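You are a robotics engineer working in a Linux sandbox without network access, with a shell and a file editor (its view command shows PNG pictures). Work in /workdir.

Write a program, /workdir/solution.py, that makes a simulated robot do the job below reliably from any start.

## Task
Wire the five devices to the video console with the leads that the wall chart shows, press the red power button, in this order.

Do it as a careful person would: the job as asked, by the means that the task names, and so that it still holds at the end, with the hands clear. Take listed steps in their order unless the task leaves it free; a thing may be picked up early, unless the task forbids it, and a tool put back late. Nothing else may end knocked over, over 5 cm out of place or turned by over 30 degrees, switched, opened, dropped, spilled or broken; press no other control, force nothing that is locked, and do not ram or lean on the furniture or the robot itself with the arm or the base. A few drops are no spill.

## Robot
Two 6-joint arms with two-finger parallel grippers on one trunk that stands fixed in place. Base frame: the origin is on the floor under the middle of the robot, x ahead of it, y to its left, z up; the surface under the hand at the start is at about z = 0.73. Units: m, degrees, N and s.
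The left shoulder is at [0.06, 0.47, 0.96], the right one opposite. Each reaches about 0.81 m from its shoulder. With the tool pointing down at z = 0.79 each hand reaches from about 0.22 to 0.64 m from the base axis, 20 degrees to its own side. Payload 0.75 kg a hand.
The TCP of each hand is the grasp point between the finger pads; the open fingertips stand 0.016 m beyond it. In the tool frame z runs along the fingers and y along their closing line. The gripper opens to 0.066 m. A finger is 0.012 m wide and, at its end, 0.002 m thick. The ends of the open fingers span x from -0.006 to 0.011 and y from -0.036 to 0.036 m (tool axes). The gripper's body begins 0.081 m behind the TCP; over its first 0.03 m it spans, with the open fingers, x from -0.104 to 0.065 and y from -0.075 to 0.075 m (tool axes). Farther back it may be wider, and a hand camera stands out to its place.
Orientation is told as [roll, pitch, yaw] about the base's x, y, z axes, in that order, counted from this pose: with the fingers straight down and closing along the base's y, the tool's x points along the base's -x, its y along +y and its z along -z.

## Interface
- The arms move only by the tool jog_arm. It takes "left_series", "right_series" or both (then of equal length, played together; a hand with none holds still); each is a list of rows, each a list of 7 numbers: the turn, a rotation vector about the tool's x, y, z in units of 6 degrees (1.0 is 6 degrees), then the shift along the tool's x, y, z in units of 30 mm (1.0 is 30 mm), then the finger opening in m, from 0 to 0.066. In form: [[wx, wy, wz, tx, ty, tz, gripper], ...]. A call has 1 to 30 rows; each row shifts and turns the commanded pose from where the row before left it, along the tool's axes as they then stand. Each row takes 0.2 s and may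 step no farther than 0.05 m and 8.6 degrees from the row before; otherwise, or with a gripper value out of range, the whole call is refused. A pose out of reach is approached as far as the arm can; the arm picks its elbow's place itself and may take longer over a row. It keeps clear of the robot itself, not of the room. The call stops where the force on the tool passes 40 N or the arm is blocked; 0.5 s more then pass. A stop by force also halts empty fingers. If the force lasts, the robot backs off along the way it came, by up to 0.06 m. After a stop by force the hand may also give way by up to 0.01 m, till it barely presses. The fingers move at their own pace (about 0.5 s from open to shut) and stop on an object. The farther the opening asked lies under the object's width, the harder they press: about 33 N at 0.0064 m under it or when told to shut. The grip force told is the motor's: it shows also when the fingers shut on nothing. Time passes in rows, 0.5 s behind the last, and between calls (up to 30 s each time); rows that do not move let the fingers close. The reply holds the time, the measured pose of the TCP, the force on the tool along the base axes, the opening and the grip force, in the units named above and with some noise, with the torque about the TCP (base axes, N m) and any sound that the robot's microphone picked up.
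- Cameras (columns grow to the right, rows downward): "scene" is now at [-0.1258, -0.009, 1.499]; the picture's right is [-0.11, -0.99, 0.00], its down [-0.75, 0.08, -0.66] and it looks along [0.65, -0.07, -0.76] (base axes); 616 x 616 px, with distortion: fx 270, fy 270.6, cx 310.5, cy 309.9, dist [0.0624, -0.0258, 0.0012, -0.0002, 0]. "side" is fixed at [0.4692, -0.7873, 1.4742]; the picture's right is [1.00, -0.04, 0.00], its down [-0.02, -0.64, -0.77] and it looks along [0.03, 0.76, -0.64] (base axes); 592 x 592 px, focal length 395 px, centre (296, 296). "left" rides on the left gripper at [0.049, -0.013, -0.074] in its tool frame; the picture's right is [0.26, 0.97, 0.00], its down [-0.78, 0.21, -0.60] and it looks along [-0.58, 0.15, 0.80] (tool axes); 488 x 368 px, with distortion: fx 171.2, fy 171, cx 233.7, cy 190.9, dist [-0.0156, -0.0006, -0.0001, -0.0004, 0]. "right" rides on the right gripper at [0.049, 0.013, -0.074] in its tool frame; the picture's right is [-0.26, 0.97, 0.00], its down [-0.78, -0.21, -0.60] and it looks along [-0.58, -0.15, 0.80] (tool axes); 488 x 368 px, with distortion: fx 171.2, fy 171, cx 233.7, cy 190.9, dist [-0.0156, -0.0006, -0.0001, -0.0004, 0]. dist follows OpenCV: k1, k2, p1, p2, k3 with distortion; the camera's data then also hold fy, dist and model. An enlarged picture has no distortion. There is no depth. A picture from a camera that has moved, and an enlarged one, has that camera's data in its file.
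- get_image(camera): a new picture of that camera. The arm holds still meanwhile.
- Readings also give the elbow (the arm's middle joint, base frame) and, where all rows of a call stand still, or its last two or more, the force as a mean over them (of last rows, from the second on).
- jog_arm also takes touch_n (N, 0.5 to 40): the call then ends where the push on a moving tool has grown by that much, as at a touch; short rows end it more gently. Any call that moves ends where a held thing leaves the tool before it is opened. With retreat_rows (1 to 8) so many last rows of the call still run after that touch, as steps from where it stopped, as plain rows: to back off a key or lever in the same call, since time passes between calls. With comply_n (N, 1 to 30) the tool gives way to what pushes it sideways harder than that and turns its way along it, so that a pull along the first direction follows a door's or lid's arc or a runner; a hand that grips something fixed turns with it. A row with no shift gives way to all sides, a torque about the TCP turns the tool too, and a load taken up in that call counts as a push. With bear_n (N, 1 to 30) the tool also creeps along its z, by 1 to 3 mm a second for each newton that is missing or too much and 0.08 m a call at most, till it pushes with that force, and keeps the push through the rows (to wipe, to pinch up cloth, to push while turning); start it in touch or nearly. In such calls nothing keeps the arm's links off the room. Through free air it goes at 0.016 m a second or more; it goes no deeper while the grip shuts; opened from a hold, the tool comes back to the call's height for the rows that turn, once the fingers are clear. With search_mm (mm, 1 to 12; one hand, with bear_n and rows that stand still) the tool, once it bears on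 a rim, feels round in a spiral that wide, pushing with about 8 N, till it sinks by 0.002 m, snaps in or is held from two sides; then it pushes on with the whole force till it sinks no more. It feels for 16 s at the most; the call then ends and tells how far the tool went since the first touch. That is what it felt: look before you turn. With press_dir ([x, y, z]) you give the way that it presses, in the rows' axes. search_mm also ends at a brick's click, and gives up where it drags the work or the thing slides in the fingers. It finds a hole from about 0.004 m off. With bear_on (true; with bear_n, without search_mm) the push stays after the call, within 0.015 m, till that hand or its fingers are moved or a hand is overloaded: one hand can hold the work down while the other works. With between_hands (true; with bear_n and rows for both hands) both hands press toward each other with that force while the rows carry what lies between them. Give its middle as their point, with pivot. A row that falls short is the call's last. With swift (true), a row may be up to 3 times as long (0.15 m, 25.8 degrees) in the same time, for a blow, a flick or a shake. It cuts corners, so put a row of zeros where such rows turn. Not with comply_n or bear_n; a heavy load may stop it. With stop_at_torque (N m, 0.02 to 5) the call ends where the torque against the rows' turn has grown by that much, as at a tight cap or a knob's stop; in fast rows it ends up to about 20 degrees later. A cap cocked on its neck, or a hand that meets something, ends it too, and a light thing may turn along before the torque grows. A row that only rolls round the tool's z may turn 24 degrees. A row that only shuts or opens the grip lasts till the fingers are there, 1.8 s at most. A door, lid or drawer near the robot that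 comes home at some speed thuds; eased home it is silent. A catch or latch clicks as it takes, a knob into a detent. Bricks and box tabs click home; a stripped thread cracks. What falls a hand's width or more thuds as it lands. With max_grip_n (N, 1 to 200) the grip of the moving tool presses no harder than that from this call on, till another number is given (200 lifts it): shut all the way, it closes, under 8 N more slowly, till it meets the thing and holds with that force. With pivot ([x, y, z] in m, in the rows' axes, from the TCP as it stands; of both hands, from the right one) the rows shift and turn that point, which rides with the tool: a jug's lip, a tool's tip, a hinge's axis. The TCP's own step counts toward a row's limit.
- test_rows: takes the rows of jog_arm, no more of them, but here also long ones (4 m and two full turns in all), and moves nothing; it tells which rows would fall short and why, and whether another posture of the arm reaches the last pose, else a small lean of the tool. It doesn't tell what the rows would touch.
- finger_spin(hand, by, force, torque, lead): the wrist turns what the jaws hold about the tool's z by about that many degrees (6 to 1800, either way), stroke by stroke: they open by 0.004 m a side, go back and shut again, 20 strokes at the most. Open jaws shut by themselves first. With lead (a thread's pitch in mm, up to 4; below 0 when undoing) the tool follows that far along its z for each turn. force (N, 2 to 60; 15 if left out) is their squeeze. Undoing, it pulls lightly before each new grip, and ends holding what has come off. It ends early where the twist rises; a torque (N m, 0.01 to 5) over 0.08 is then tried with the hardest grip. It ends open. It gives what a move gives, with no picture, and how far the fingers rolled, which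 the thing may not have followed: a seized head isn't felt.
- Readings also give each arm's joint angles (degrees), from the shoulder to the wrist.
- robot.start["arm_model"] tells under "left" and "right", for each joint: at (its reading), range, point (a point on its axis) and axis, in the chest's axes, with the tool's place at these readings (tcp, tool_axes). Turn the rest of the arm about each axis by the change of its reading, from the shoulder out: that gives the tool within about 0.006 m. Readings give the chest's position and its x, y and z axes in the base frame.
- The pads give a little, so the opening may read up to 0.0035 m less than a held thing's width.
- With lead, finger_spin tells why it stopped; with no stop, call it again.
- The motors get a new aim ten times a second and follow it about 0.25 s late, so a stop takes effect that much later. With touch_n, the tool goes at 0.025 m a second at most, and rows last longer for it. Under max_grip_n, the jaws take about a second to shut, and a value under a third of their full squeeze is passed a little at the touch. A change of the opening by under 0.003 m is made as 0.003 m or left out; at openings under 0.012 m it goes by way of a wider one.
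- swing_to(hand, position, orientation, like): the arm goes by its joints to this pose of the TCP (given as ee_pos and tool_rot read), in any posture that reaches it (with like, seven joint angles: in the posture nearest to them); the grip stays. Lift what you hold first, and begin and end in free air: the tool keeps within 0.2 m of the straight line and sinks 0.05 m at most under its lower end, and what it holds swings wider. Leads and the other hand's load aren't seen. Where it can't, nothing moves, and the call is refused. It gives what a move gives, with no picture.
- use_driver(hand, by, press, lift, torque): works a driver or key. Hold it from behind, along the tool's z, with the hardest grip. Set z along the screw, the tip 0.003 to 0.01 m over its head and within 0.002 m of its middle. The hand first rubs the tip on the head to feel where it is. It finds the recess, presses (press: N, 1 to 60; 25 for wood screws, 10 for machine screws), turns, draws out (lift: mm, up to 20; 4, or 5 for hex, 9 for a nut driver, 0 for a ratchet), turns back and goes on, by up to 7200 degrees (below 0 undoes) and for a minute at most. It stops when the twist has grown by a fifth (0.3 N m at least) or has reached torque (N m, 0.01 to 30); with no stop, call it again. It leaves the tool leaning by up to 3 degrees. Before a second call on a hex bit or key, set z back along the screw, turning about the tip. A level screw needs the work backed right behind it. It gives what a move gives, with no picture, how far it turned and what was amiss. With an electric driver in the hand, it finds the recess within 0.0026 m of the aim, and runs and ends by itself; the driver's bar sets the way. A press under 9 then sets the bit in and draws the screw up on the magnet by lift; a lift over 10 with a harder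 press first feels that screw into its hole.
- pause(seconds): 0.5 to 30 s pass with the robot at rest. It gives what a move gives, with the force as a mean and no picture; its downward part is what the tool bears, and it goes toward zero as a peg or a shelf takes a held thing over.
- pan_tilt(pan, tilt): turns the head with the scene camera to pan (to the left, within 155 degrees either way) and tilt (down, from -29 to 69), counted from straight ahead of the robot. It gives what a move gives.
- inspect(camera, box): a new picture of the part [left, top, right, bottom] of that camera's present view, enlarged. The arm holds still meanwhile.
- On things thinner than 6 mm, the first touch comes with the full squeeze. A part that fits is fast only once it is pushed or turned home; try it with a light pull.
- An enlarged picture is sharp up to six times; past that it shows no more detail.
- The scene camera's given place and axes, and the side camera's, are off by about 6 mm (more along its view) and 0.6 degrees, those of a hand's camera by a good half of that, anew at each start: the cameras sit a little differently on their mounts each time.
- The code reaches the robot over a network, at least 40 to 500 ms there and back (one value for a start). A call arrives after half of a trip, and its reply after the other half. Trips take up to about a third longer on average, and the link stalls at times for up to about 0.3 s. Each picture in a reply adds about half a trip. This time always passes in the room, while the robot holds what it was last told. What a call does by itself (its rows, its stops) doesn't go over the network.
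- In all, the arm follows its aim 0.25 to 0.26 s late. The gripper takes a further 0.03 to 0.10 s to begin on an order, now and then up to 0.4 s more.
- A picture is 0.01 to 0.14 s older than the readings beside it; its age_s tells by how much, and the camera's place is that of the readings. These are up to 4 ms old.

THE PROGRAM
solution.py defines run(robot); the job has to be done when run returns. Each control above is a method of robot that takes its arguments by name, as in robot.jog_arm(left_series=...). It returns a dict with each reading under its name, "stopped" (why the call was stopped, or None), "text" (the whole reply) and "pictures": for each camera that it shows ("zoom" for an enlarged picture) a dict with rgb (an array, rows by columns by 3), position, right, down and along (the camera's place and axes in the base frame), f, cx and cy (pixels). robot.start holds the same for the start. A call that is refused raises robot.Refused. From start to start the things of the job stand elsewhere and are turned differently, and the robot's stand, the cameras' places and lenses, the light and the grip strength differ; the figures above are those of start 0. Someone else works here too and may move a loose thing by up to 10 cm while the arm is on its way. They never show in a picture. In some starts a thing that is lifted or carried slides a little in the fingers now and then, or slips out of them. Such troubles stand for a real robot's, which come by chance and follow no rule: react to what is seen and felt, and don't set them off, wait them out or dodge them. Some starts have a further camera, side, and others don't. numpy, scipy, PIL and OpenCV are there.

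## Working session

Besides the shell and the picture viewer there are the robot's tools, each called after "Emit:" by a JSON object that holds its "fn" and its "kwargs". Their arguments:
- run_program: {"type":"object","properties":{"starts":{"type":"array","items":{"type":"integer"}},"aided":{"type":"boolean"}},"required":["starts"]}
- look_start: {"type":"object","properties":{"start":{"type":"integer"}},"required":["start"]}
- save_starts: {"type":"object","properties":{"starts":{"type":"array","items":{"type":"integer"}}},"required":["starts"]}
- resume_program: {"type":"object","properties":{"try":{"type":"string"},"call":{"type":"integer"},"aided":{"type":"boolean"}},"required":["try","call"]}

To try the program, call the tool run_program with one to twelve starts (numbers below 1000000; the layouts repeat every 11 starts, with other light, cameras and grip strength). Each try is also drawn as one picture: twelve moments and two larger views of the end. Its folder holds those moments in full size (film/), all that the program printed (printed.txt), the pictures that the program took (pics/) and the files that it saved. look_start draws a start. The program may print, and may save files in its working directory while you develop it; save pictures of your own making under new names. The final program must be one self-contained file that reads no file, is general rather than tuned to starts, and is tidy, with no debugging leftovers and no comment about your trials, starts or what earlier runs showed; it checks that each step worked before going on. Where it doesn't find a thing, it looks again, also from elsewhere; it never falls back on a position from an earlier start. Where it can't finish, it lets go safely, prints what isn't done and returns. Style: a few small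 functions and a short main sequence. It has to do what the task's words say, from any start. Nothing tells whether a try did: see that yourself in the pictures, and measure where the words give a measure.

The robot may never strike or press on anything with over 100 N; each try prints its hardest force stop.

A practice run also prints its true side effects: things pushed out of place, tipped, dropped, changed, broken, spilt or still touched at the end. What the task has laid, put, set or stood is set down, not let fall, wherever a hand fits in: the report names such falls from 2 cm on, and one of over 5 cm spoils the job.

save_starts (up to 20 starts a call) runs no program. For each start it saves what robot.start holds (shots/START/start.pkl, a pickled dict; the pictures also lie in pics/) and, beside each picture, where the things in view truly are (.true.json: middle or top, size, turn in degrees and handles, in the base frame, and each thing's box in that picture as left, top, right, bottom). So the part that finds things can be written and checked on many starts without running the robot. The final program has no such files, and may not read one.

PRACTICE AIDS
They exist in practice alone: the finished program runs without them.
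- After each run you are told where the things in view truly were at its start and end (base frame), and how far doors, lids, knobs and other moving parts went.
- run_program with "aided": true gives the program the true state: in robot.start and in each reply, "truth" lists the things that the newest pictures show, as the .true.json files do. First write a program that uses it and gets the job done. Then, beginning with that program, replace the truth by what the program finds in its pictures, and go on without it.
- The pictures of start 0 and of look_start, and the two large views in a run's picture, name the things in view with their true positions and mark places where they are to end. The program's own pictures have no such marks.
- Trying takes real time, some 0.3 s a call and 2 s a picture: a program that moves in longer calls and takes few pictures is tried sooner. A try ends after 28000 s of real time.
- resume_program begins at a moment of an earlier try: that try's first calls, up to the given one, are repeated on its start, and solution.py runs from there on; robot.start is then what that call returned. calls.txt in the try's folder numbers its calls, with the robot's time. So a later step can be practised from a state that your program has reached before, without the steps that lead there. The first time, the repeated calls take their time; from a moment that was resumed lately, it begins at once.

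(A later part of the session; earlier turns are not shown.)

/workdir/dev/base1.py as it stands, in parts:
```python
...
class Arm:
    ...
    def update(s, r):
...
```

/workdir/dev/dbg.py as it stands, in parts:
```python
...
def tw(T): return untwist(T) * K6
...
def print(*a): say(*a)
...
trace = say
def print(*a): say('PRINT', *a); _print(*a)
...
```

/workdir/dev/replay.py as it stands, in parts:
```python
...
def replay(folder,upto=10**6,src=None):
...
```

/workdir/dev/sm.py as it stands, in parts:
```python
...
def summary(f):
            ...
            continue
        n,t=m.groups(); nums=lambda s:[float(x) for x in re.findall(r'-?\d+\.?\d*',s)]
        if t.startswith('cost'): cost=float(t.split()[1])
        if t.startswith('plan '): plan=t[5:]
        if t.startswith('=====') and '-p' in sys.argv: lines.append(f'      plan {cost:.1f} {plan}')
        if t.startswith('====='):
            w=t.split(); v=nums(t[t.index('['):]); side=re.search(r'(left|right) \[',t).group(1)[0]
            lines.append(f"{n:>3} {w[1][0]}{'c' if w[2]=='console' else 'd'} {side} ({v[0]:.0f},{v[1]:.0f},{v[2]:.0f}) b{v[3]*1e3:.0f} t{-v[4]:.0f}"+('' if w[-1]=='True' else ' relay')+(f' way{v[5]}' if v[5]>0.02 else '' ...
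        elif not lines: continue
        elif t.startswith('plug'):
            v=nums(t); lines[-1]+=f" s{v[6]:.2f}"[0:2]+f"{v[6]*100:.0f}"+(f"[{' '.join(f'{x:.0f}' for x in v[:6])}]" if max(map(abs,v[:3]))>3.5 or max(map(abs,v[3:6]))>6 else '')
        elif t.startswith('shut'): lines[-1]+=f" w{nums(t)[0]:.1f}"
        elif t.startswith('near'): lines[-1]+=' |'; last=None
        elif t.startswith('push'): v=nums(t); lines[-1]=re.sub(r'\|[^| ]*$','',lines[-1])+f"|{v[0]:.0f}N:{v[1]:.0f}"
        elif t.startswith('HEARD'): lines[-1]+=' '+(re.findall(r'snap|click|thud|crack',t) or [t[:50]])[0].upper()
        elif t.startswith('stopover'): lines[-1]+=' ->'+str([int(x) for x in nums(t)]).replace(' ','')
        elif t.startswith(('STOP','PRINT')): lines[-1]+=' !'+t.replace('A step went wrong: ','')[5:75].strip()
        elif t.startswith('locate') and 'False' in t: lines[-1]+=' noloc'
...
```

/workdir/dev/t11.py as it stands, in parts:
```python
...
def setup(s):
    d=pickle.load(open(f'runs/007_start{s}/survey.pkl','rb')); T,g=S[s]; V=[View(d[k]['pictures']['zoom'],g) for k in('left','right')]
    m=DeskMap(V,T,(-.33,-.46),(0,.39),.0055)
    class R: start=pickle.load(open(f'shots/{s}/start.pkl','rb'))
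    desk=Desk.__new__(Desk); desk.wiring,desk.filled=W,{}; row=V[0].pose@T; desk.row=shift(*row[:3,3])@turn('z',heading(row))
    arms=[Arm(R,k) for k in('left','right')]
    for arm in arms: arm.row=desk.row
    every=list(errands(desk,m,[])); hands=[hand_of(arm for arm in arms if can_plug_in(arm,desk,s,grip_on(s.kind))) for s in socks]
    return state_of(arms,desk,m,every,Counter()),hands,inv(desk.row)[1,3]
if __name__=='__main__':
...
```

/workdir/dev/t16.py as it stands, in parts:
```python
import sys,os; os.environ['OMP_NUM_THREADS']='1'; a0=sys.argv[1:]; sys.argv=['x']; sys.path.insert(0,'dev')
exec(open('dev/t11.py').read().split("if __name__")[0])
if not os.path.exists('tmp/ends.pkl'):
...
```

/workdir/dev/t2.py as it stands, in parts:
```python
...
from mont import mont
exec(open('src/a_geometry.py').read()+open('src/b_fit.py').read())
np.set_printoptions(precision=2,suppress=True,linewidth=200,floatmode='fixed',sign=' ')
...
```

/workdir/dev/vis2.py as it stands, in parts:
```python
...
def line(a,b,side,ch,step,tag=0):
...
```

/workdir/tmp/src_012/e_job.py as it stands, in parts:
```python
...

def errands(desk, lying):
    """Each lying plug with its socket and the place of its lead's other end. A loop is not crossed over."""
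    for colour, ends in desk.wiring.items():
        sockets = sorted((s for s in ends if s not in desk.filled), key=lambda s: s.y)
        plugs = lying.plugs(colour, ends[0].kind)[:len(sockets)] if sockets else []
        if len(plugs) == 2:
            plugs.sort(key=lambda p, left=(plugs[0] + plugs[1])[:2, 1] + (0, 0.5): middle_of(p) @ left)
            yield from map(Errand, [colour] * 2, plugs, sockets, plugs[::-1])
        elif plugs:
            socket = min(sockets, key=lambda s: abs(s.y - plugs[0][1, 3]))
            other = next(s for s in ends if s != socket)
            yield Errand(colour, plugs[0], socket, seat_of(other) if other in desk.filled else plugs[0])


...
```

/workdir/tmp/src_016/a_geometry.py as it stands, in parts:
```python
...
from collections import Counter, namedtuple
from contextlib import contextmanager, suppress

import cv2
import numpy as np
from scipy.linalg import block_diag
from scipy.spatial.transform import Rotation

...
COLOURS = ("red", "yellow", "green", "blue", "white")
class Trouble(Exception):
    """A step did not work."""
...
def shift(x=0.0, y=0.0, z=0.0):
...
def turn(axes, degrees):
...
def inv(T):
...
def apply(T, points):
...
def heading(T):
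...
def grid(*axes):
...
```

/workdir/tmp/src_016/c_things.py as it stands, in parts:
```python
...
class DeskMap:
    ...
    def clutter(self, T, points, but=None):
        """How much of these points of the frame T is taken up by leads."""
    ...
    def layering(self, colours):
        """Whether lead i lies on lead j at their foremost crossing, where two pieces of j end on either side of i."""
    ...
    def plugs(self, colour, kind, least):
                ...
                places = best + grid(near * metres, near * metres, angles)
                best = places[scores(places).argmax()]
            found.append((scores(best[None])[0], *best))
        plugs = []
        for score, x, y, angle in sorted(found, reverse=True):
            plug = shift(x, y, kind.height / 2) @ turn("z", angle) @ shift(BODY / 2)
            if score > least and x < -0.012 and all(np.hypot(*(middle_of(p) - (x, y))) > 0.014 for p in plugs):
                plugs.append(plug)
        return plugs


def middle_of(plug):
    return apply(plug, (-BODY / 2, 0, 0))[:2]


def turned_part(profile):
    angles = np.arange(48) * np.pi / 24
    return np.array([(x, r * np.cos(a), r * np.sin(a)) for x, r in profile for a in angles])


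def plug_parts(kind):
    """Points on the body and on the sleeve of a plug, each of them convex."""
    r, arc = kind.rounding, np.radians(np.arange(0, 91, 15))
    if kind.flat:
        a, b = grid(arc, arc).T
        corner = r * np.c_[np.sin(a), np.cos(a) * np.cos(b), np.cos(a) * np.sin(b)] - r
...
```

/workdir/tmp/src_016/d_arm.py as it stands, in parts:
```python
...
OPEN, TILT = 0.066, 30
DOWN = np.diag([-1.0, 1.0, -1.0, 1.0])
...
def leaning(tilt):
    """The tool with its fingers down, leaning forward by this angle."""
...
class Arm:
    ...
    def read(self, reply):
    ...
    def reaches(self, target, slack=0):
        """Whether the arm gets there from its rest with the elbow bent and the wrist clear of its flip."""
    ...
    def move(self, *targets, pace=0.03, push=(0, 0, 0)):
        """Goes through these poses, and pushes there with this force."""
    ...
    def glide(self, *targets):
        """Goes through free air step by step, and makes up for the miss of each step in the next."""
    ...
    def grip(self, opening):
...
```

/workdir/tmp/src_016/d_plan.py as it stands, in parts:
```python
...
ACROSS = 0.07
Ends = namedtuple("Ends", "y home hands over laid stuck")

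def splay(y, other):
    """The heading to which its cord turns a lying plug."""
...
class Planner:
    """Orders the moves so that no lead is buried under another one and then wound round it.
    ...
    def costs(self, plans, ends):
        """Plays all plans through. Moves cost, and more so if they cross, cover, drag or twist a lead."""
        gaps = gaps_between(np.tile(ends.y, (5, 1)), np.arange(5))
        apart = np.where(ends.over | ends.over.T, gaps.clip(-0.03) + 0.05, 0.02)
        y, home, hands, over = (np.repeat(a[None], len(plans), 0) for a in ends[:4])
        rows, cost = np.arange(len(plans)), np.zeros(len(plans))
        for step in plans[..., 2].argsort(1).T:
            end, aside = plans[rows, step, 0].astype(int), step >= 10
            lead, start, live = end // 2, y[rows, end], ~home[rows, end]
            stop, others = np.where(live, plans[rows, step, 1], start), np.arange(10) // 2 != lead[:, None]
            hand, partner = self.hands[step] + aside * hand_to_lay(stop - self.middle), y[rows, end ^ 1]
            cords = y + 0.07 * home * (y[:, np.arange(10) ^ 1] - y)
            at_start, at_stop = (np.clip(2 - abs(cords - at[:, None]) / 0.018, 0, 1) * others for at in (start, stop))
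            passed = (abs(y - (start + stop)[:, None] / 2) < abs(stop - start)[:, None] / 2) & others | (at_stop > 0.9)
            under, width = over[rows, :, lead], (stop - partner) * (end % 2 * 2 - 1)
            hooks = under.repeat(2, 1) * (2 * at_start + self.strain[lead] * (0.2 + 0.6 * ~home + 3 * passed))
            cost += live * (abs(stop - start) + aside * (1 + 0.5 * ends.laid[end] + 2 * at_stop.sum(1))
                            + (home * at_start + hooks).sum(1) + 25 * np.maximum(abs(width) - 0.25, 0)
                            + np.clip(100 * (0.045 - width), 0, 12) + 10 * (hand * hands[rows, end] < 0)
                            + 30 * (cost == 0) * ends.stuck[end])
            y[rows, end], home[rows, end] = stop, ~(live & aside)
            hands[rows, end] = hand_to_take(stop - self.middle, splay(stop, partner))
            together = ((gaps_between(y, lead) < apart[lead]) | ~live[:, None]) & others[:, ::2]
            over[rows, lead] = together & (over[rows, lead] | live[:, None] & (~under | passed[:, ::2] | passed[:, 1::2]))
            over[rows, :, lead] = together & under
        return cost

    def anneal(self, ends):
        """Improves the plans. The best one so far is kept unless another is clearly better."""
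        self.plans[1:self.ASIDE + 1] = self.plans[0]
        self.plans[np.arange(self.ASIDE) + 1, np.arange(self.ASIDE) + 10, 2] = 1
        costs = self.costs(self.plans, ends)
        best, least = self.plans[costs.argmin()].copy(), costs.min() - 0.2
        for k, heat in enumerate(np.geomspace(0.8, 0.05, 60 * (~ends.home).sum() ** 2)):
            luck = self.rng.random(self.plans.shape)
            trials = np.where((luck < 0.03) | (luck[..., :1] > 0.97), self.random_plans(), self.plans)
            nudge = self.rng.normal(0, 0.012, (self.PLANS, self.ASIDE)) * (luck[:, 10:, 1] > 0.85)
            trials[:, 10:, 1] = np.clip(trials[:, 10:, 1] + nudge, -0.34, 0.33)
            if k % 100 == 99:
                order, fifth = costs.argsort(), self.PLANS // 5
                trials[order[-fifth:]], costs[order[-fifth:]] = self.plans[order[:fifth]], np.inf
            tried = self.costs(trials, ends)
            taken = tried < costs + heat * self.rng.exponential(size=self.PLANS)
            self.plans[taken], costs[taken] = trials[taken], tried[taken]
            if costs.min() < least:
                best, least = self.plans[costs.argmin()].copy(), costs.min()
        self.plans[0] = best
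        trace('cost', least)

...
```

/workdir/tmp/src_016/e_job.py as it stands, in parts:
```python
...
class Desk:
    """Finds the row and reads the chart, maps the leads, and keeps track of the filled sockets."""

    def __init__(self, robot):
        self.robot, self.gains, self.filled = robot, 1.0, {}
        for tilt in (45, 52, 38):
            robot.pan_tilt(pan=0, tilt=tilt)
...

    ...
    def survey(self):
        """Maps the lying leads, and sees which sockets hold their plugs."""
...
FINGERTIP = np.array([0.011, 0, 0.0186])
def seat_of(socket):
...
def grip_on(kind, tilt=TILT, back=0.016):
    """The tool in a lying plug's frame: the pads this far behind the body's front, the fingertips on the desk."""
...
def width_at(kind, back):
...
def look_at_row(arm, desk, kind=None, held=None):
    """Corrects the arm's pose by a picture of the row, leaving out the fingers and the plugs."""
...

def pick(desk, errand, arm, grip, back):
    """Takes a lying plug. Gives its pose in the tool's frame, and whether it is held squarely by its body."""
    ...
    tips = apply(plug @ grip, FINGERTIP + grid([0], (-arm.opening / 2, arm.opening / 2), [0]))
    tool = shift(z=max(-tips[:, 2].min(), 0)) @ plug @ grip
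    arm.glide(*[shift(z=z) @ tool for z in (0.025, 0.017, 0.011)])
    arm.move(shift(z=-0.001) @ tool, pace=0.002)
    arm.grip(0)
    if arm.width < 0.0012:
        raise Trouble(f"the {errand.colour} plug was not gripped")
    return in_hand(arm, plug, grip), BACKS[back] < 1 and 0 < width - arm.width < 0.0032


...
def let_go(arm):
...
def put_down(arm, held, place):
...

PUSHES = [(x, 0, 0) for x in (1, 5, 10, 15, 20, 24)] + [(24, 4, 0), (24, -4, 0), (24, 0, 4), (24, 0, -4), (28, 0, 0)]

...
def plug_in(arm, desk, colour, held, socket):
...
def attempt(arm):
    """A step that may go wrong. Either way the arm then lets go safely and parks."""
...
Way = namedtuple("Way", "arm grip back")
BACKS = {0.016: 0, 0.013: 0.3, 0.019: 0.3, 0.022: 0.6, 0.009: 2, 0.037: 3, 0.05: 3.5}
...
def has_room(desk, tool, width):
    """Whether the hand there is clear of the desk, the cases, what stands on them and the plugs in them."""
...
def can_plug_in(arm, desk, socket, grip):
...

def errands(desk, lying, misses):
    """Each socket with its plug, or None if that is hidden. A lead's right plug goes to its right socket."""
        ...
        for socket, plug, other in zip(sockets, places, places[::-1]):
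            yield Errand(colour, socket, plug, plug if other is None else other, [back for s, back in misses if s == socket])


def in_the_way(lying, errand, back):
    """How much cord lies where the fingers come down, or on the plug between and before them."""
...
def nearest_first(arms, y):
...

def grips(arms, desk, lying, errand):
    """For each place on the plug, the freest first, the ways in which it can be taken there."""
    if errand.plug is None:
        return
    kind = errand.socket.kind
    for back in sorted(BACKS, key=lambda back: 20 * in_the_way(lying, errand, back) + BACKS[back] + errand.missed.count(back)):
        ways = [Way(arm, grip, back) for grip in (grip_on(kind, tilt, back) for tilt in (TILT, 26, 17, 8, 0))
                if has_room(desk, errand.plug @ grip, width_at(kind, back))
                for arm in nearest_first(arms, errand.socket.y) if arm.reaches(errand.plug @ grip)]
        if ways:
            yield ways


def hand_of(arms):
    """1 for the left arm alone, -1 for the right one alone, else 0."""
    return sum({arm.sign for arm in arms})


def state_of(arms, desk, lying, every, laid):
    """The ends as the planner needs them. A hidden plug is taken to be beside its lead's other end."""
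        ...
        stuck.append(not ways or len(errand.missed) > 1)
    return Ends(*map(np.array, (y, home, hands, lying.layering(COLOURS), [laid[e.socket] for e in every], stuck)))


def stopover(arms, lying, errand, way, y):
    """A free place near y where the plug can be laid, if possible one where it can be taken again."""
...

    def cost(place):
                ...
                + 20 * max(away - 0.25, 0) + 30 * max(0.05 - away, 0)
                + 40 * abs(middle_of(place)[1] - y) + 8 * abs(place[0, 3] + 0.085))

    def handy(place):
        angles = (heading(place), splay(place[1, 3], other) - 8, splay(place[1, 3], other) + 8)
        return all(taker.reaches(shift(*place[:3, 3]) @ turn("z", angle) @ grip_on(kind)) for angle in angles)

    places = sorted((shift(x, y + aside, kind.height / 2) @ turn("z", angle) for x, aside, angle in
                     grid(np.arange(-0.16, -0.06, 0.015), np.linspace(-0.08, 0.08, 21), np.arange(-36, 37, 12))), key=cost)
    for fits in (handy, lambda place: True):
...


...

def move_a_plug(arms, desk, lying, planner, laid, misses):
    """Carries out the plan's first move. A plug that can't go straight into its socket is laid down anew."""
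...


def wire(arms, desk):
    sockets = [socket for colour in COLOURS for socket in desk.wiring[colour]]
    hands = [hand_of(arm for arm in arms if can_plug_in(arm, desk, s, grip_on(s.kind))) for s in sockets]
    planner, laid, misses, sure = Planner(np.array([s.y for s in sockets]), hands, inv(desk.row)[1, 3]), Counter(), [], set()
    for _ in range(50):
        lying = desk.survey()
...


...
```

```bash
cd /workdir; python3 - <<'EOF'
import re
def sub(f,a,b):
    s=open(f).read(); assert s.count(a)==1,(f,a,s.count(a)); open(f,'w').write(s.replace(a,b))
sub('src/a_geometry.py','from scipy.spatial.transform','from scipy.sparse.csgraph import dijkstra\nfrom scipy.spatial.distance import cdist\nfrom scipy.spatial.transform')
sub('src/c_things.py','''        return plugs


def middle_of''','''        return plugs

    def cord(self, colour, start):
        """Poses on the lead of this colour and along it, from its end that is farther from the start."""
        points = np.argwhere(self.layers[colour][::3, ::3] > 0.5) * 3
        hops = cdist(points, points)
        if len(points):
            first = np.linalg.norm(self.low + points / 1000 - start, axis=1).argmin()
            way = dijkstra(hops ** 3 * (hops < 25), indices=first)
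            for k in np.argsort(-way)[np.isinf(way).sum():]:
                near = points[hops[k] < 10]
                dx, dy = np.linalg.svd(near - near.mean(0))[2][0]
                if len(near) > 4:
                    yield shift(*self.low + near.mean(0) / 1000) @ turn("z", (np.degrees(np.arctan2(dy, dx)) + 90) % 180 - 90)


def middle_of''')
P='src/d_plan.py'
sub(P,'"y home hands over laid stuck"','"y home hands over laid"')
sub(P,'gaps.clip(-0.03) + 0.05, 0.02)','gaps.clip(-0.03) + 0.11, 0.02)')
sub(P,'aside * (1 + 0.5 * ends.laid[end] + 2 * at_stop.sum(1))','aside * (1.2 + ends.laid[end] + 2 * at_stop.sum(1))')
sub(P,''' + 10 * (hand * hands[rows, end] < 0)
                            + 30 * (cost == 0) * ends.stuck[end])''',' + 10 * (hand * hands[rows, end] < 0))')
sub(P,'60 * (~ends.home)','40 * (~ends.home)')
J='src/e_job.py'
sub(J,'''    tool = shift(z=max(-tips[:, 2].min(), 0)) @ plug @ grip
    arm.glide(*[shift(z=z) @ tool for z in (0.025, 0.017, 0.011)])
    arm.move(shift(z=-0.001) @ tool, pace=0.002)
    arm.grip(0)
    if arm.width < 0.0012:
        raise Trouble(f"the {errand.colour} plug was not gripped")
''','''    pinch(arm, shift(z=max(-tips[:, 2].min(), 0)) @ plug @ grip)
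''')
sub(J,'''def pick(desk''','''def pinch(arm, tool):
    arm.glide(*[shift(z=z) @ tool for z in (0.025, 0.017, 0.011)])
    arm.move(shift(z=-0.001) @ tool, pace=0.002)
    arm.grip(0)
    if arm.width < 0.0012:
        raise Trouble("the fingers shut on nothing")


def pick(desk''')
sub(J,'''PUSHES = [''','''def tug(desk, arm, tool, pull):
    """Pinches a cord and draws its plug into the open."""
    arm.opening = 0.022
    arm.move(shift(-0.02, 0, 0.12) @ tool, shift(z=0.04) @ tool)
    look_at_row(arm, desk)
    pinch(arm, tool)
    arm.move(shift(z=0.006) @ tool, shift(pull, 0, 0.006) @ tool, shift(pull) @ tool, pace=0.008)
    let_go(arm)


PUSHES = [''')
sub(J,'''def hand_of(arms)''','''def tugs(arms, desk, lying, errand):
    """The ways to pinch a lead's cord where it lies free, the nearest to the plug first."""
    along = np.arange(-0.008, 0.009, 0.002)
    beside, on_top = grid(along, np.r_[-14:-6, 7:15] / 1000), grid(along, (-0.003, 0, 0.003))
    start = (-0.33, errand.socket.y) if errand.other is None else middle_of(errand.other)
    spots = list(lying.cord(errand.colour, start))
    for spot in spots[:len(spots) // 2]:
        pull = -0.065 if spots[0][0, 3] > -0.15 else 0.08
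        if lying.clutter(spot, beside) + lying.clutter(spot, on_top, errand.colour) < 0.02:
            tools = [spot @ shift(z=-apply(leaning(tilt), FINGERTIP)[2]) @ leaning(tilt) for tilt in (TILT, 17, 0)]
            yield from islice(((arm, tool, pull) for tool in tools for arm in nearest_first(arms, spot[1, 3])
                               if has_room(desk, tool, 0.012) and arm.reaches(tool) and arm.reaches(shift(pull) @ tool)), 1)


def hand_of(arms)''')
sub('src/a_geometry.py','suppress\n','suppress\nfrom itertools import islice\n')
s=open(J).read()
a=s.index('def state_of'); b=s.index('def stopover')
s=s[:a]+'''def state_of(desk, lying, every, ways, laid):
    """The ends as the planner needs them. A hidden plug is taken to be beside its lead's other end."""
    y = []
    for k, errand in enumerate(every):
        seen = next((place for place in (errand.plug, errand.other) if place is not None), seat_of(errand.socket))
        y.append(middle_of(seen)[1] + (errand.plug is None) * (0.07 if k % 2 else -0.07))
    home, hands = [e.socket in desk.filled for e in every], [hand_of(way.arm for way in some) for some in ways]
    return Ends(*map(np.array, (y, home, hands, lying.layering(COLOURS), [laid[e.socket] for e in every])))


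'''+s[b:]
a=s.index('def grips('); b=s.index('def tugs(')
s=s[:a]+'''def grips(arms, desk, lying, errand):
    """The ways to take a loose plug, at the freest place on it that has any."""
    def cost(back):
        return 20 * in_the_way(lying, errand, back) + BACKS[back] + errand.missed.count(back)

    if errand.plug is not None and errand.socket not in desk.filled:
        kind = errand.socket.kind
        for back in sorted(BACKS, key=cost):
            ways = [Way(arm, grip, back) for grip in (grip_on(kind, tilt, back) for tilt in (TILT, 26, 17, 8, 0))
                    if has_room(desk, errand.plug @ grip, width_at(kind, back))
                    for arm in nearest_first(arms, errand.socket.y) if arm.reaches(errand.plug @ grip)]
            if ways:
                return ways
    return []


'''+s[b:]
a=s.index('def move_a_plug'); b=s.index('def wire(')
s=s[:a]+'''def move_plug(arms, desk, lying, errand, ways, y):
    """Lays a plug aside at y, or else plugs it in. One that can't go straight into its socket is laid down anew."""
    nearer = nearest_first(arms, errand.socket.y if y is None else y)[0]
    straight = [way for way in ways if y is None and can_plug_in(way.arm, desk, errand.socket, way.grip)]
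    way, here = (straight or [way for way in ways if way.arm is nearer] or ways)[0], middle_of(errand.plug)[1]
    if y is None:
        y = here if straight or way.arm is nearer else errand.socket.y
    trace('=====', errand.colour, errand.socket.name, way.arm.side, tw(errand.plug)[[0, 1, 5]], way.back, tw(way.grip @ DOWN)[4], round(float(in_the_way(lying, errand, way.back)), 2), bool(straight))
    desk.misses.append((errand.socket, way.back))
    with attempt(way.arm):
        held, square = pick(desk, errand, *way)
        if straight and square:
            plug_in(way.arm, desk, errand.colour, held, errand.socket)
        else:
            place = stopover(arms, lying, errand, way, y)
            put_down(way.arm, held, place)
            desk.laid[errand.socket] += 0.7 if abs(middle_of(place)[1] - here) > 0.02 else 3
        desk.misses.clear()


def free_plug(arms, desk, lying, errand):
    """Draws a plug out by its cord, if there is a way to."""
    for arm, tool, pull in islice(tugs(arms, desk, lying, errand), 3 * len(errand.missed), None):
        trace('tug', errand.colour, errand.socket.name, arm.side, tw(tool @ DOWN), pull)
        desk.misses.append((errand.socket, None))
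        desk.laid[errand.socket] += 0.7
        with attempt(arm):
            tug(desk, arm, tool, pull)
            desk.misses.clear()
        return True
    return False


def take_a_step(arms, desk, lying, planner):
    """Frees a plug that can't be taken, or else carries out the plan's first move."""
    every = list(errands(desk, lying))
    ways = [grips(arms, desk, lying, errand) for errand in every]
    for errand, some in zip(every, ways):
        stuck = errand.socket not in desk.filled and (not some or len(errand.missed) > 2)
        if stuck and desk.laid[errand.socket] < 8 and free_plug(arms, desk, lying, errand):
            return
    moves = list(planner.moves(state_of(desk, lying, every, ways)))
    trace('plan', ' '.join('RYGBW'[e // 2] + 'rl'[e % 2] + ('' if y is None else f'({y * 100:.0f})') for e, y in moves), '|', ' '.join(COLOURS[i][0] + '>' + COLOURS[j][0] for i, j in np.argwhere(lying.layering(COLOURS))))
    for end, y in moves:
        if ways[end] and len(every[end].missed) < 6:
            return move_plug(arms, desk, lying, every[end], ways[end], y)
    raise Trouble("no loose plug could be taken")


'''+s[b:]
s=s.replace('def state_of(desk, lying, every, ways, laid)','def state_of(desk, lying, every, ways)').replace('[laid[e.socket] for e in every]','[desk.laid[e.socket] for e in every]')
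open(J,'w').write(s)
sub(J,'def errands(desk, lying, misses):','def errands(desk, lying):')
sub(J,'[back for s, back in misses if s == socket]','[back for s, back in desk.misses if s == socket]')
sub(J,'''    planner, laid, misses, sure = Planner(np.array([s.y for s in sockets]), hands, inv(desk.row)[1, 3]), Counter(), [], set()
    for _ in range(50):''','''    planner, sure = Planner(np.array([s.y for s in sockets]), hands, inv(desk.row)[1, 3]), set()
    for _ in range(60):''')
sub(J,'move_a_plug(arms, desk, lying, planner, laid, misses)','take_a_step(arms, desk, lying, planner)')
sub(J,'''    """Finds the row and reads the chart, maps the leads, and keeps track of the filled sockets."""''','''    """Finds the row, reads the chart and maps the leads.

    It keeps track of the filled sockets, of how much each socket's plug has been laid about, and of the
    grips that have gone wrong since the last good step.
    """''')
sub(J,'self.robot, self.gains, self.filled = robot, 1.0, {}','self.robot, self.gains, self.filled, self.laid, self.misses = robot, 1.0, {}, Counter(), []')
sub(J,'''        angles = (heading(place), splay(place[1, 3], other) - 8, splay(place[1, 3], other) + 8)
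        return all(taker.reaches(shift(*place[:3, 3]) @ turn("z", angle) @ grip_on(kind)) for angle in angles)
''','''        turned = [shift(*place[:3, 3]) @ turn("z", splay(place[1, 3], other) + more) for more in (-8, 8)]
        return taker.reaches(place @ grip_on(kind)) and all(
            any(taker.reaches(plug @ grip_on(kind, tilt)) for tilt in (TILT, 17)) for plug in turned)
''')
sub(J,'40 * abs(middle_of(place)[1] - y) + 8 * abs(place[0, 3] + 0.085))','40 * abs(middle_of(place)[1] - y) + 600 * (place[0, 3] + 0.09) ** 2)')
sub(J,'np.arange(-0.16, -0.06, 0.015)','np.arange(-0.15, -0.07, 0.015)')
sub('dev/t11.py','every=list(errands(desk,m,[]));','desk.laid,desk.misses=Counter(),[]; every=list(errands(desk,m));')
sub('dev/t11.py','state_of(arms,desk,m,every,Counter())','state_of(desk,m,every,[grips(arms,desk,m,e) for e in every])')
sub('dev/t11.py','(0,1,2)','(0,1)')
sub('dev/sm.py',"        elif not lines: continue\n","        elif t.startswith('tug'): lines.append(f'{n} !{t}')\n        elif not lines: continue\n")
EOF
rm tmp/ends.pkl; (python3 dev/t11.py 1 3 5 7 9 0 > tmp/a.txt &  python3 dev/t11.py 4 6 2 8 10 > tmp/b.txt; wait); cat tmp/a.txt tmp/b.txt
```

```text
1 mid -1 r>g r22L,16L g11L,4L y-1=,-8R w-16R,-23R b-30R,-37R LLLLRRR=RR
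    18.0 Rr(14) Rl Yr(-6) Wl Bl(-18) Yl Wr Yr(20) Gr(-7) Gl(-2) Gr Gl Rr Br Yr Bl 32.9
    18.6 Rl Yr(-6) Yl Yr(20) Wl Bl(-19) Wr Gr(-6) Gl(-2) Br Gr Gl Rr Yr Bl 33.4
3 mid -2 g>y r25L,18L g10L,3= y-1L,-8R w-14R,-21R b-27R,-34R LLLLRRR=RR
    18.9 Yr(-2) Wl Gr Gl(3) Rr Gl Rl Yl Yr Bl Wr(-28) Br Wr 33.1
    18.9 Yr(-2) Wl Gr Gl(5) Rr Gl Rl Yl Yr Bl Wr(-29) Br Wr 35.5
5 mid -6 g>r g>y r26L,20L g12L,8L y1L,-6= w-12=,-19R b-26R,-33R LLLLR=RLRR
    18.1 Wl Gr(-13) Gr Yr(-2) Gl Rr Rl Yl Yr Bl(-0) Wr(-26) Br Bl Wr 30.6
    18.1 Wl Gr(-13) Gr Yr(-2) Gl Rr Rl Yl Yr Bl(-0) Wr(-27) Br Bl Wr 31.5
7 mid -6 y>w r27L,20L g12L,6L y-3=,-10R w-12R,-18R b-27R,-34R LLLLRLRLRR
    16.8 Yl(2) Yr(-2) Wl Gr(-13) Gl Gr Rr Rl Yl Yr Bl(-0) Br Bl Wr 36.8
    16.8 Yl(2) Yr(-2) Wl Gr(-13) Gl Gr Rr Rl Yl Yr Bl(-0) Br Bl Wr 32.3
9 mid -1 b>w r27L,20L g11L,5L y-2=,-9R w-15R,-21R b-29R,-36R LLLLRRR=RR
    13.1 Yl(2) Yr(-2) Wl Bl(-17) Wr Gr(-7) Gr Br Gl(-7) Rr Rl Yl Yr Gl Bl 34.9
    13.1 Yl(2) Yr(-2) Wl Bl(-17) Wr Gr(-6) Br Gl(5) Rr Gr Gl Rl Yl Yr Bl 31.6
0 mid -1  r30L,23L g13L,6= y-1=,-8R w-14R,-20R b-28R,-34R LLLLRRR=RR
    12.3 Yl(3) Yr(-2) Wl Gr Gl(-5) Rr Rl Yl Yr Gl Bl Wr(-30) Br Wr 32.7
    12.3 Yl(3) Yr(-2) Wl Gr Gl(-5) Rr Rl Yl Yr Gl Bl Wr(-29) Br Wr 28.7
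4 mid -1 r>g r26L,19L g13L,7L y1=,-6R w-14R,-21R b-30R,-37R LLLLRRR=RR
    19.0 Yr(-2) Gr(-7) Wl Bl(-17) Gl(1) Wr Gr Gl Rr Br Rl Yl Yr Bl 35.1
    18.4 Yr(-2) Wr(-26) Gr(-6) Wl Gl(5) Rr Bl(-19) Rl Br Gr Gl Yl Yr Bl Wr 32.7
6 mid -3 b>w r25L,18L g12L,5L y-2=,-10R w-15R,-22R b-29R,-35R LLLLRRRLRR
    17.4 Yl(2) Wr(-26) Yr(-2) Bl(-20) Br Gr(-7) Wl Gl(6) Rr Gr Rl Gl Yl Yr Bl(3) Bl Wr 33.5
    20.1 Yl(2) Yr(-2) Gr(-7) Gl(6) Wl Rr Gr Rl Gl Yl Yr Bl(3) Wr(-30) Br Bl Wr 31.8
2 mid -1 g>r g>y w>y r17L,11L g11=,8= y-0=,-8R w-4R,-11R b-24R,-30R LLLLRRR=RR
    13.7 Bl(-18) Br Wr Wl(-28) Gr Yl(6) Yr(1) Gl Rl Rr Yl Yr Bl Wl 32.0
    13.7 Bl(-18) Br Wr Wl(-28) Gr Yl(5) Yr(1) Gl Rl Rr Yl Yr Bl Wl 29.3
8 mid 4 y>g w>b r27L,19L g4=,-3= y2=,-6R w-14R,-20R b-31R,-36R LL=LRRRRRR
    15.2 Wl Rr Wr(-16) Rl Yl(20) Bl(-20) Br Yr Yl Wr Gr Gl Bl 28.3
    13.5 Wl Rr Rl Wr(-16) Yl Bl(-20) Br Yr(1) Wr Yr(20) Gr Gl Yr Bl 32.0
10 mid -1 w>y r31L,24L g15L,8L y0=,-5R w-12R,-21R b-26R,-33R LLLLRRR=RR
    14.9 Bl(-24) Br Wr Wl(-28) Yl(2) Yr(-2) Gr(-7) Gl(7) Gr Rr Gl Rl Yl Yr Bl Wl 31.8
    14.0 Bl(-24) Br Wr Wl(-28) Yl(4) Yr(-1) Gr(-8) Gl(8) Gr Gl Rr Rl Yl Yr Bl Wl 34.6
```

```bash
cd /workdir; cat > dev/t17.py <<'EOF'
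# states of a run: from t17 import *; G,arms,desk=load(run); lying=at(G,desk,n)
import sys,glob,importlib; sys.path.insert(0,'/workdir/dev')
def load(folder):
    argv=sys.argv; sys.argv=['x']; import build; importlib.reload(build); sys.argv=argv
    G={}; exec(compile(build.core,'core','exec'),G)
    G['TAPE']=G['Tape'](None,'/workdir/runs/'+folder,10**6,'/workdir/tmp/replay.txt'); got=[]
    def wire(a,d): got.extend([a,d]); raise SystemExit
    G['wire']=wire
    try: G['_run'](G['TAPE'])
    except SystemExit: pass
    G['maps']=sorted(int(f.split('map')[-1][:-4]) for f in glob.glob(f'/workdir/runs/{folder}/map*.jpg'))
    return G,*got
def at(G,desk,n):
    T=G['TAPE']; T.calls=list(T.old['calls'][:n-2]); desk.filled={s:c for c,ss in desk.wiring.items() for s in ss}; return desk.survey()
def fmt(M): return ' '.join('RYGBW'[e//2]+'rl'[e%2]+('' if p is None else f'({p*100:.0f})') for e,p in M)
EOF
cat > tmp/x.py <<'EOF'
import sys; sys.path.insert(0,'dev'); from t17 import *
import numpy as np, cv2, time
G,arms,desk=load('016_start23'); ims=[]
for n in (28,257,393):
    ly=at(G,desk,n); im=np.clip(ly.rgb[...,::-1]*1.2,0,255).astype(np.uint8).copy()
    for e in G['errands'](desk,ly):
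        if e.socket in desk.filled: continue
        t=time.time(); w=G['grips'](arms,desk,ly,e); tg=next(G['tugs'](arms,desk,ly,e),None)
        print(n,e.colour,e.socket.name,None if e.plug is None else G['tw'](e.plug)[[0,1,5]],len(w),tg and (tg[0].side,G['tw'](tg[1]@G['DOWN']),tg[2]),round(time.time()-t,1))
        if tg:
            P=G['apply'](tg[1],G['FINGERTIP']+np.array([(0,-.011,0),(0,.011,0)]))[:,:2]; uv=((P-ly.low)*1000)[:,::-1].astype(int); cv2.line(im,tuple(uv[0]),tuple(uv[1]),(255,0,255),2)
    ims.append(im[::-1,::-1])
cv2.imwrite('tmp/a.png',np.vstack(ims))
EOF
python3 tmp/x.py
```

```text
28 red console CAM [-87.26 167.62  33.00] 5 ('left', array([-139.67,  132.67,   21.61,    8.70,  -29.15,   32.46]), -0.065) 0.3
28 red studio camera [-126.96  228.93   34.50] 5 ('left', array([-160.36,  206.00,   21.61,    8.71,  -29.14,   32.52]), -0.065) 0.3
28 yellow console LIGHT [-58.11 -72.53  23.00] 3 ('right', array([-64.75, -75.12,  21.61,   6.10, -29.58,  22.75]), -0.065) 0.2
28 yellow key light [-87.11  -6.53  23.00] 9 ('right', array([-90.75,  -8.88,  21.61,   3.89, -29.83,  14.53]), -0.065) 0.3
28 green desk microphone [-86.26  37.69 -24.50] 5 ('left', array([-91.91,  40.59,  21.61,  -5.76, -29.63, -21.51]), -0.065) 0.4
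28 green console MIC [-46.14  98.93 -28.00] 3 ('left', array([-51.00, 101.00,  21.61,  -6.95, -29.46, -25.95]), -0.065) 0.3
28 blue preview screen [ -73.60 -369.71   -7.00] 5 ('right', array([-115.33, -364.67,   21.61,   -1.57,  -29.97,   -5.85]), -0.065) 0.3
28 blue console SCREEN [ -74.03 -295.52    4.00] 5 ('right', array([-112.71, -298.64,   21.61,    1.33,  -29.98,    4.96]), -0.065) 0.4
28 white video drive [ -62.22 -222.56   18.50] 4 ('right', array([ -94.62, -232.46,   21.61,    4.64,  -29.76,   17.30]), -0.065) 0.6
28 white console DRIVE [ -87.34 -154.71   20.00] 5 ('right', array([-121.62, -166.46,   21.61,    4.64,  -29.76,   17.30]), -0.065) 0.5
257 red console CAM [-94.64 257.97  63.00] 5 ('left', array([-196.09,   70.73,   21.61,    3.69,  -29.85,   13.79]), 0.08) 0.4
257 red studio camera [-125.76  287.98   68.00] 5 ('left', array([-185.33,  163.33,   21.61,   11.78,  -28.43,   43.95]), 0.08) 0.3
257 yellow console LIGHT [-83.11 -28.41  17.00] 5 ('right', array([-87.00, -29.50,  21.61,   6.05, -29.59,  22.58]), -0.065) 0.2
257 yellow key light [-84.22  12.94  18.50] 9 ('left', array([-89.29,  11.29,  21.61,   6.16, -29.57,  22.99]), -0.065) 0.2
257 green desk microphone [-87.18 -84.46 -42.50] 8 ('right', array([-89.53, -81.53,  21.61, -11.78, -28.43, -43.95]), -0.065) 0.4
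257 green console MIC [-10.64  90.93 -28.00] 2 ('left', array([-34.96, 104.00,  21.61,  -5.55, -29.65, -20.72]), -0.065) 0.2
257 blue preview screen [ -72.61 -371.59  -17.00] 4 ('right', array([-112.91, -358.27,   21.61,   -3.69,  -29.85,  -13.79]), -0.065) 0.4
257 blue console SCREEN [ -80.82 -172.61   29.50] 5 ('right', array([-115.64, -192.73,   21.61,    8.07,  -29.27,   30.13]), -0.065) 0.5
393 yellow console LIGHT [-83.72 -27.56  18.50] 5 ('right', array([-87.35, -29.76,  21.61,   3.97, -29.82,  14.82]), -0.065) 0.4
393 yellow key light [-81.34  13.79  20.00] 8 ('right', array([-178.09,  -15.45,   21.61,    4.44,  -29.78,   16.56]), -0.065) 0.4
393 green console MIC [ -7.09  17.20 -50.50] 0 ('right', array([-169.50,   38.00,   21.61,   22.25,  -24.22,   83.03]), 0.08) 0.1
393 blue console SCREEN [ -79.34 -172.21   20.00] 5 ('right', array([-116.31, -185.38,   21.61,    4.69,  -29.75,   17.50]), -0.065) 0.3
```

View /workdir/tmp/a.png

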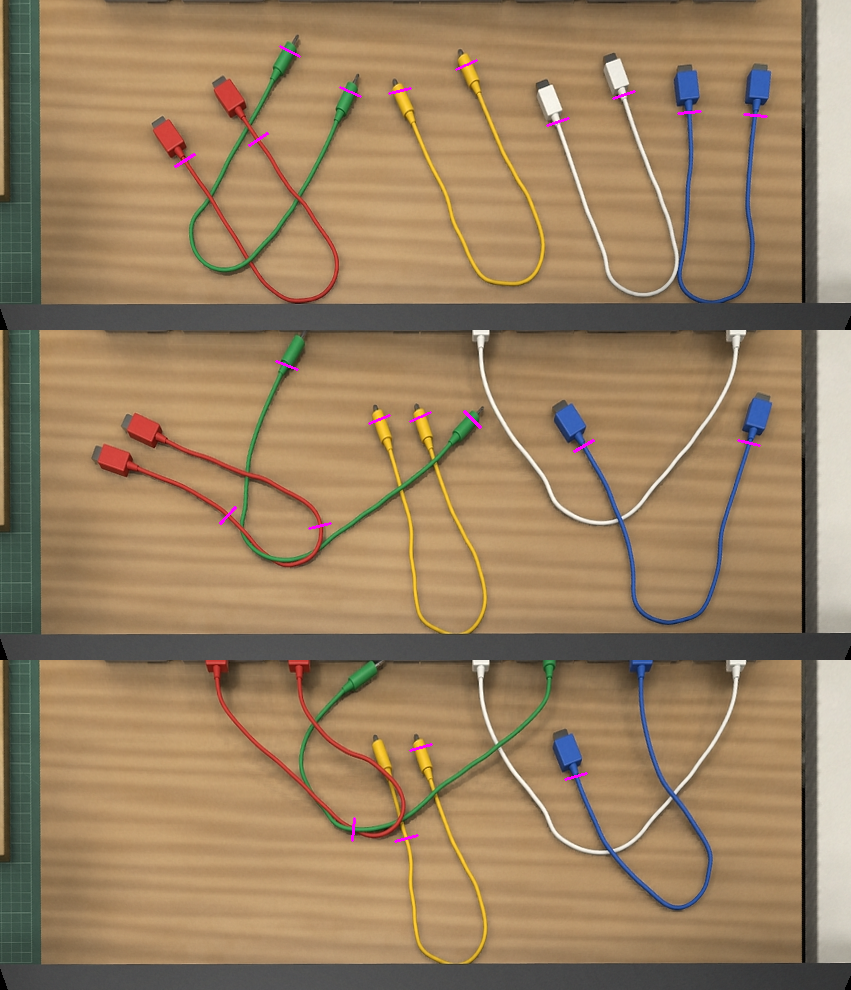

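```bash
cd /workdir; python3 - <<'EOF'
def sub(f,a,b):
    s=open(f).read(); assert s.count(a)==1,(f,a,s.count(a)); open(f,'w').write(s.replace(a,b))
def between(f,a,b,new):
    s=open(f).read(); i=s.index(a); j=s.index(b,i); open(f,'w').write(s[:i]+new+s[j:])
between('src/c_things.py','    def cord(self','def middle_of','''    def cord(self, colour, start):
        """Poses on the cord of this colour and along it, in their order from the given place."""
        points = np.r_[[start], self.low + np.argwhere(self.layers[colour][::3, ::3] > 0.5) * 0.003]
        hops, spots = cdist(points, points) * 1000, []
        way = dijkstra(hops ** 3 * (hops < 70), indices=0)
        for k in np.argsort(way)[:np.isfinite(way).sum()]:
            near = points[hops[k] < 10]
            if 5 < len(near) < 18:
                dx, dy = np.linalg.svd(near - near.mean(0))[2][0]
                spots.append(shift(*near.mean(0)) @ turn("z", (np.degrees(np.arctan2(dy, dx)) + 90) % 180 - 90))
        return spots


''')
between('src/e_job.py','def tugs(','def hand_of','''def tugs(arms, desk, lying, errand):
    """The ways to pinch a lead's cord where it lies free, the nearest to the plug first."""
    along = np.arange(-0.008, 0.009, 0.002)
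    beside, on_top = grid(along, np.r_[-14:-7, 8:15] / 1000), grid(along, (-0.003, 0, 0.003))
    if errand.plug is not None:
        spots = lying.cord(errand.colour, middle_of(errand.plug))
    else:
        spots = lying.cord(errand.colour, (-0.25, 0) if errand.other is None else middle_of(errand.other))[::-1]
    for spot in spots[:70:2]:
        pull = -0.055 if spots[0][0, 3] > -0.16 else 0.08
        spot = spot @ turn("z", -np.clip(heading(spot) / 2, -25, 25))
        if lying.clutter(spot, beside) + lying.clutter(spot, on_top, errand.colour) < 0.03:
            tools = [spot @ shift(z=-apply(leaning(tilt), FINGERTIP)[2]) @ leaning(tilt) for tilt in (TILT, 17, 0)]
            yield from islice(((arm, tool, pull) for tool in tools for arm in nearest_first(arms, spot[1, 3])
                               if has_room(desk, tool, 0.012) and arm.reaches(tool) and arm.reaches(shift(pull) @ tool)), 1)


''')
EOF
sed -i 's/^        t=time.time(); w=/        e=e._replace(plug=None) if len(sys.argv)>1 else e; t=time.time(); w=/' tmp/x.py; python3 tmp/x.py | grep -E "^393|^257 (red|green)"; cp tmp/a.png tmp/b.png;  python3 tmp/x.py h | grep -E "^393"; python3 -c "
import cv2,numpy as np; cv2.imwrite('tmp/a.png',np.hstack([cv2.imread('tmp/b.png'),cv2.imread('tmp/a.png')]))"
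```

```text
257 red console CAM [-94.64 257.97  63.00] 5 ('left', array([-115.50,  216.50,   21.61,   10.06,  -28.86,   37.54]), -0.055) 0.4
257 red studio camera [-125.76  287.98   68.00] 5 ('left', array([-142.00,  245.50,   21.61,   11.74,  -28.44,   43.82]), -0.055) 0.4
257 green desk microphone [-87.18 -84.46 -42.50] 8 ('right', array([-88.40, -81.00,  21.61,  -8.68, -29.15, -32.38]), -0.055) 0.3
257 green console MIC [-10.64  90.93 -28.00] 2 ('left', array([-39.00, 105.41,  21.61,  -4.64, -29.76, -17.32]), -0.055) 0.1
393 yellow console LIGHT [-83.72 -27.56  18.50] 5 ('right', array([-87.35, -29.76,  21.61,   1.99, -29.96,   7.41]), -0.055) 0.3
393 yellow key light [-81.34  13.79  20.00] 8 ('right', array([-178.09,  -15.45,   21.61,    2.22,  -29.94,    8.28]), -0.055) 0.2
393 green console MIC [ -7.09  17.20 -50.50] 0 ('left', array([-79.33,  84.67,  21.61,  -2.91, -29.90, -10.86]), -0.055) 0.1
393 blue console SCREEN [ -79.34 -172.21   20.00] 5 ('right', array([-121.80, -187.30,   21.61,    2.14,  -29.95,    7.99]), -0.055) 0.3
393 yellow console LIGHT None 0 ('right', array([-85.85, -29.85,  21.61,   5.89, -29.61,  21.98]), -0.055) 0.1
393 yellow key light None 0 ('right', array([-180.00,  -16.00,   21.61,    2.41,  -29.93,    9.01]), -0.055) 0.1
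393 green console MIC None 0 ('left', array([-79.33,  84.67,  21.61,  -2.91, -29.90, -10.86]), -0.055) 0.1
393 blue console SCREEN None 0 ('right', array([-121.80, -187.30,   21.61,    2.14,  -29.95,    7.99]), -0.055) 0.1
```

View /workdir/tmp/a.png

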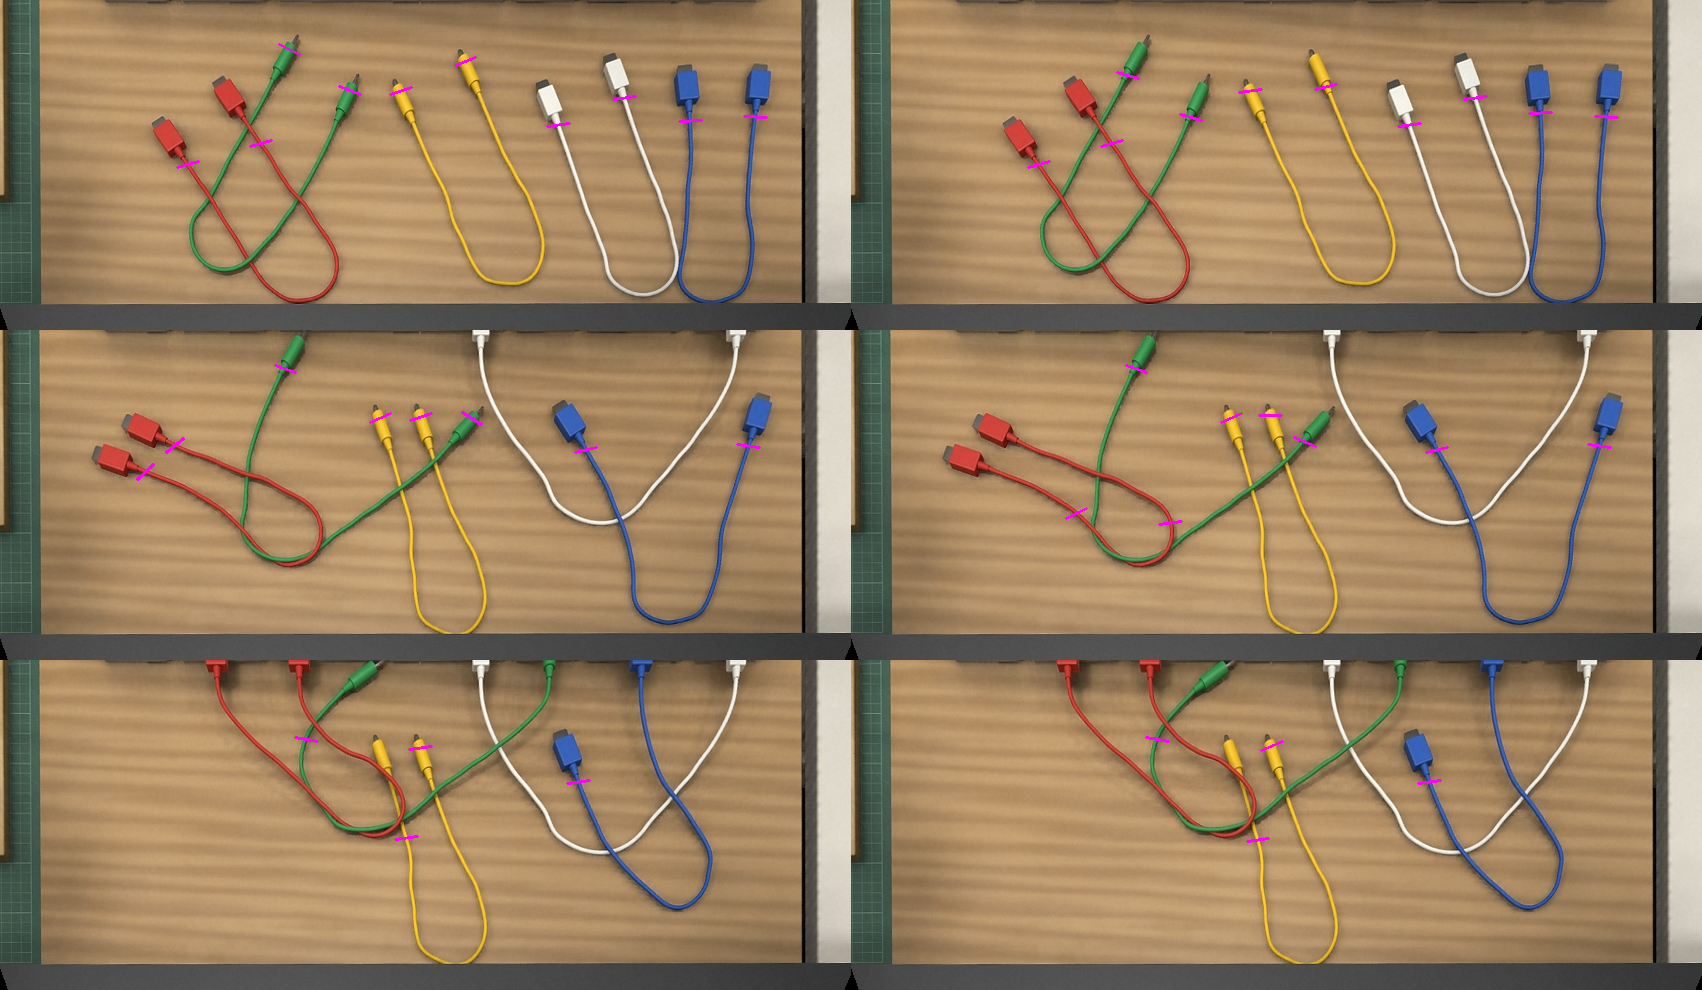

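```bash
cd /workdir; cat > tmp/y.py <<'EOF'
import sys; sys.path.insert(0,'dev'); from t17 import *
G,arms,desk=load('016_start23'); globals().update({k:v for k,v in G.items() if k not in('print','at','load')})
ly=at(G,desk,393); e=[e for e in errands(desk,ly) if e.socket.name=='console MIC'][0]
along = np.arange(-0.008, 0.009, 0.002)
beside, on_top = grid(along, np.r_[-14:-7, 8:15] / 1000), grid(along, (-0.003, 0, 0.003))
for spot in ly.cord('green',middle_of(e.plug))[:30:2]:
    h=heading(spot); spot = spot @ turn("z", -np.clip(heading(spot) / 2, -25, 25))
    tools = [spot @ shift(z=-apply(leaning(tilt), FINGERTIP)[2]) @ leaning(tilt) for tilt in (TILT, 17, 0)]
    print(tw(spot)[[0,1,5]],round(h),round(ly.clutter(spot,beside),2),round(ly.clutter(spot,on_top,'green'),2),[(has_room(desk,t,.012),bool(arms[0].reaches(t)),bool(arms[0].reaches(shift(-.055)@t))) for t in tools])
EOF
python3 tmp/y.py
```

```text
[-10.80  18.80  -9.37] -19 0.27 0.0 [(False, True, True), (False, True, True), (False, False, False)]
[-9.20 18.80  4.73] 9 0.29 0.0 [(False, True, True), (False, False, True), (False, False, False)]
[-7.50 19.36 26.20] 51 0.34 0.0 [(False, False, True), (False, False, True), (False, False, False)]
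[-29.80  44.60 -26.12] -51 0.06 0.0 [(False, True, True), (False, True, True), (False, False, True)]
[-31.07  45.93 -24.02] -48 0.06 0.0 [(False, True, True), (False, True, True), (False, False, True)]
[-34.36  49.73 -21.79] -44 0.03 0.0 [(False, True, True), (False, True, True), (False, False, True)]
[-38.33  53.67 -22.50] -45 0.0 0.0 [(False, True, True), (False, True, True), (False, True, True)]
[-41.33  56.67 -22.50] -45 0.0 0.0 [(False, True, True), (False, True, True), (False, True, True)]
[-44.33  59.67 -22.50] -45 0.0 0.0 [(False, True, True), (False, True, True), (False, True, True)]
[-47.33  62.67 -22.50] -45 0.0 0.0 [(False, True, True), (False, True, True), (False, True, True)]
[-51.00  65.90 -20.76] -42 0.02 0.0 [(False, True, True), (False, True, True), (False, True, True)]
[-54.00  68.30 -18.94] -38 0.13 0.0 [(False, True, True), (False, True, True), (False, True, True)]
[-54.67  69.00 -16.99] -34 0.15 0.0 [(np.True_, True, True), (np.True_, True, True), (False, True, True)]
[-56.14  70.14 -14.94] -30 0.17 0.04 [(np.True_, True, True), (np.True_, True, True), (False, True, True)]
[-74.00  82.50 -14.62] -29 0.14 0.0 [(np.True_, True, True), (np.True_, True, True), (False, True, True)]
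```

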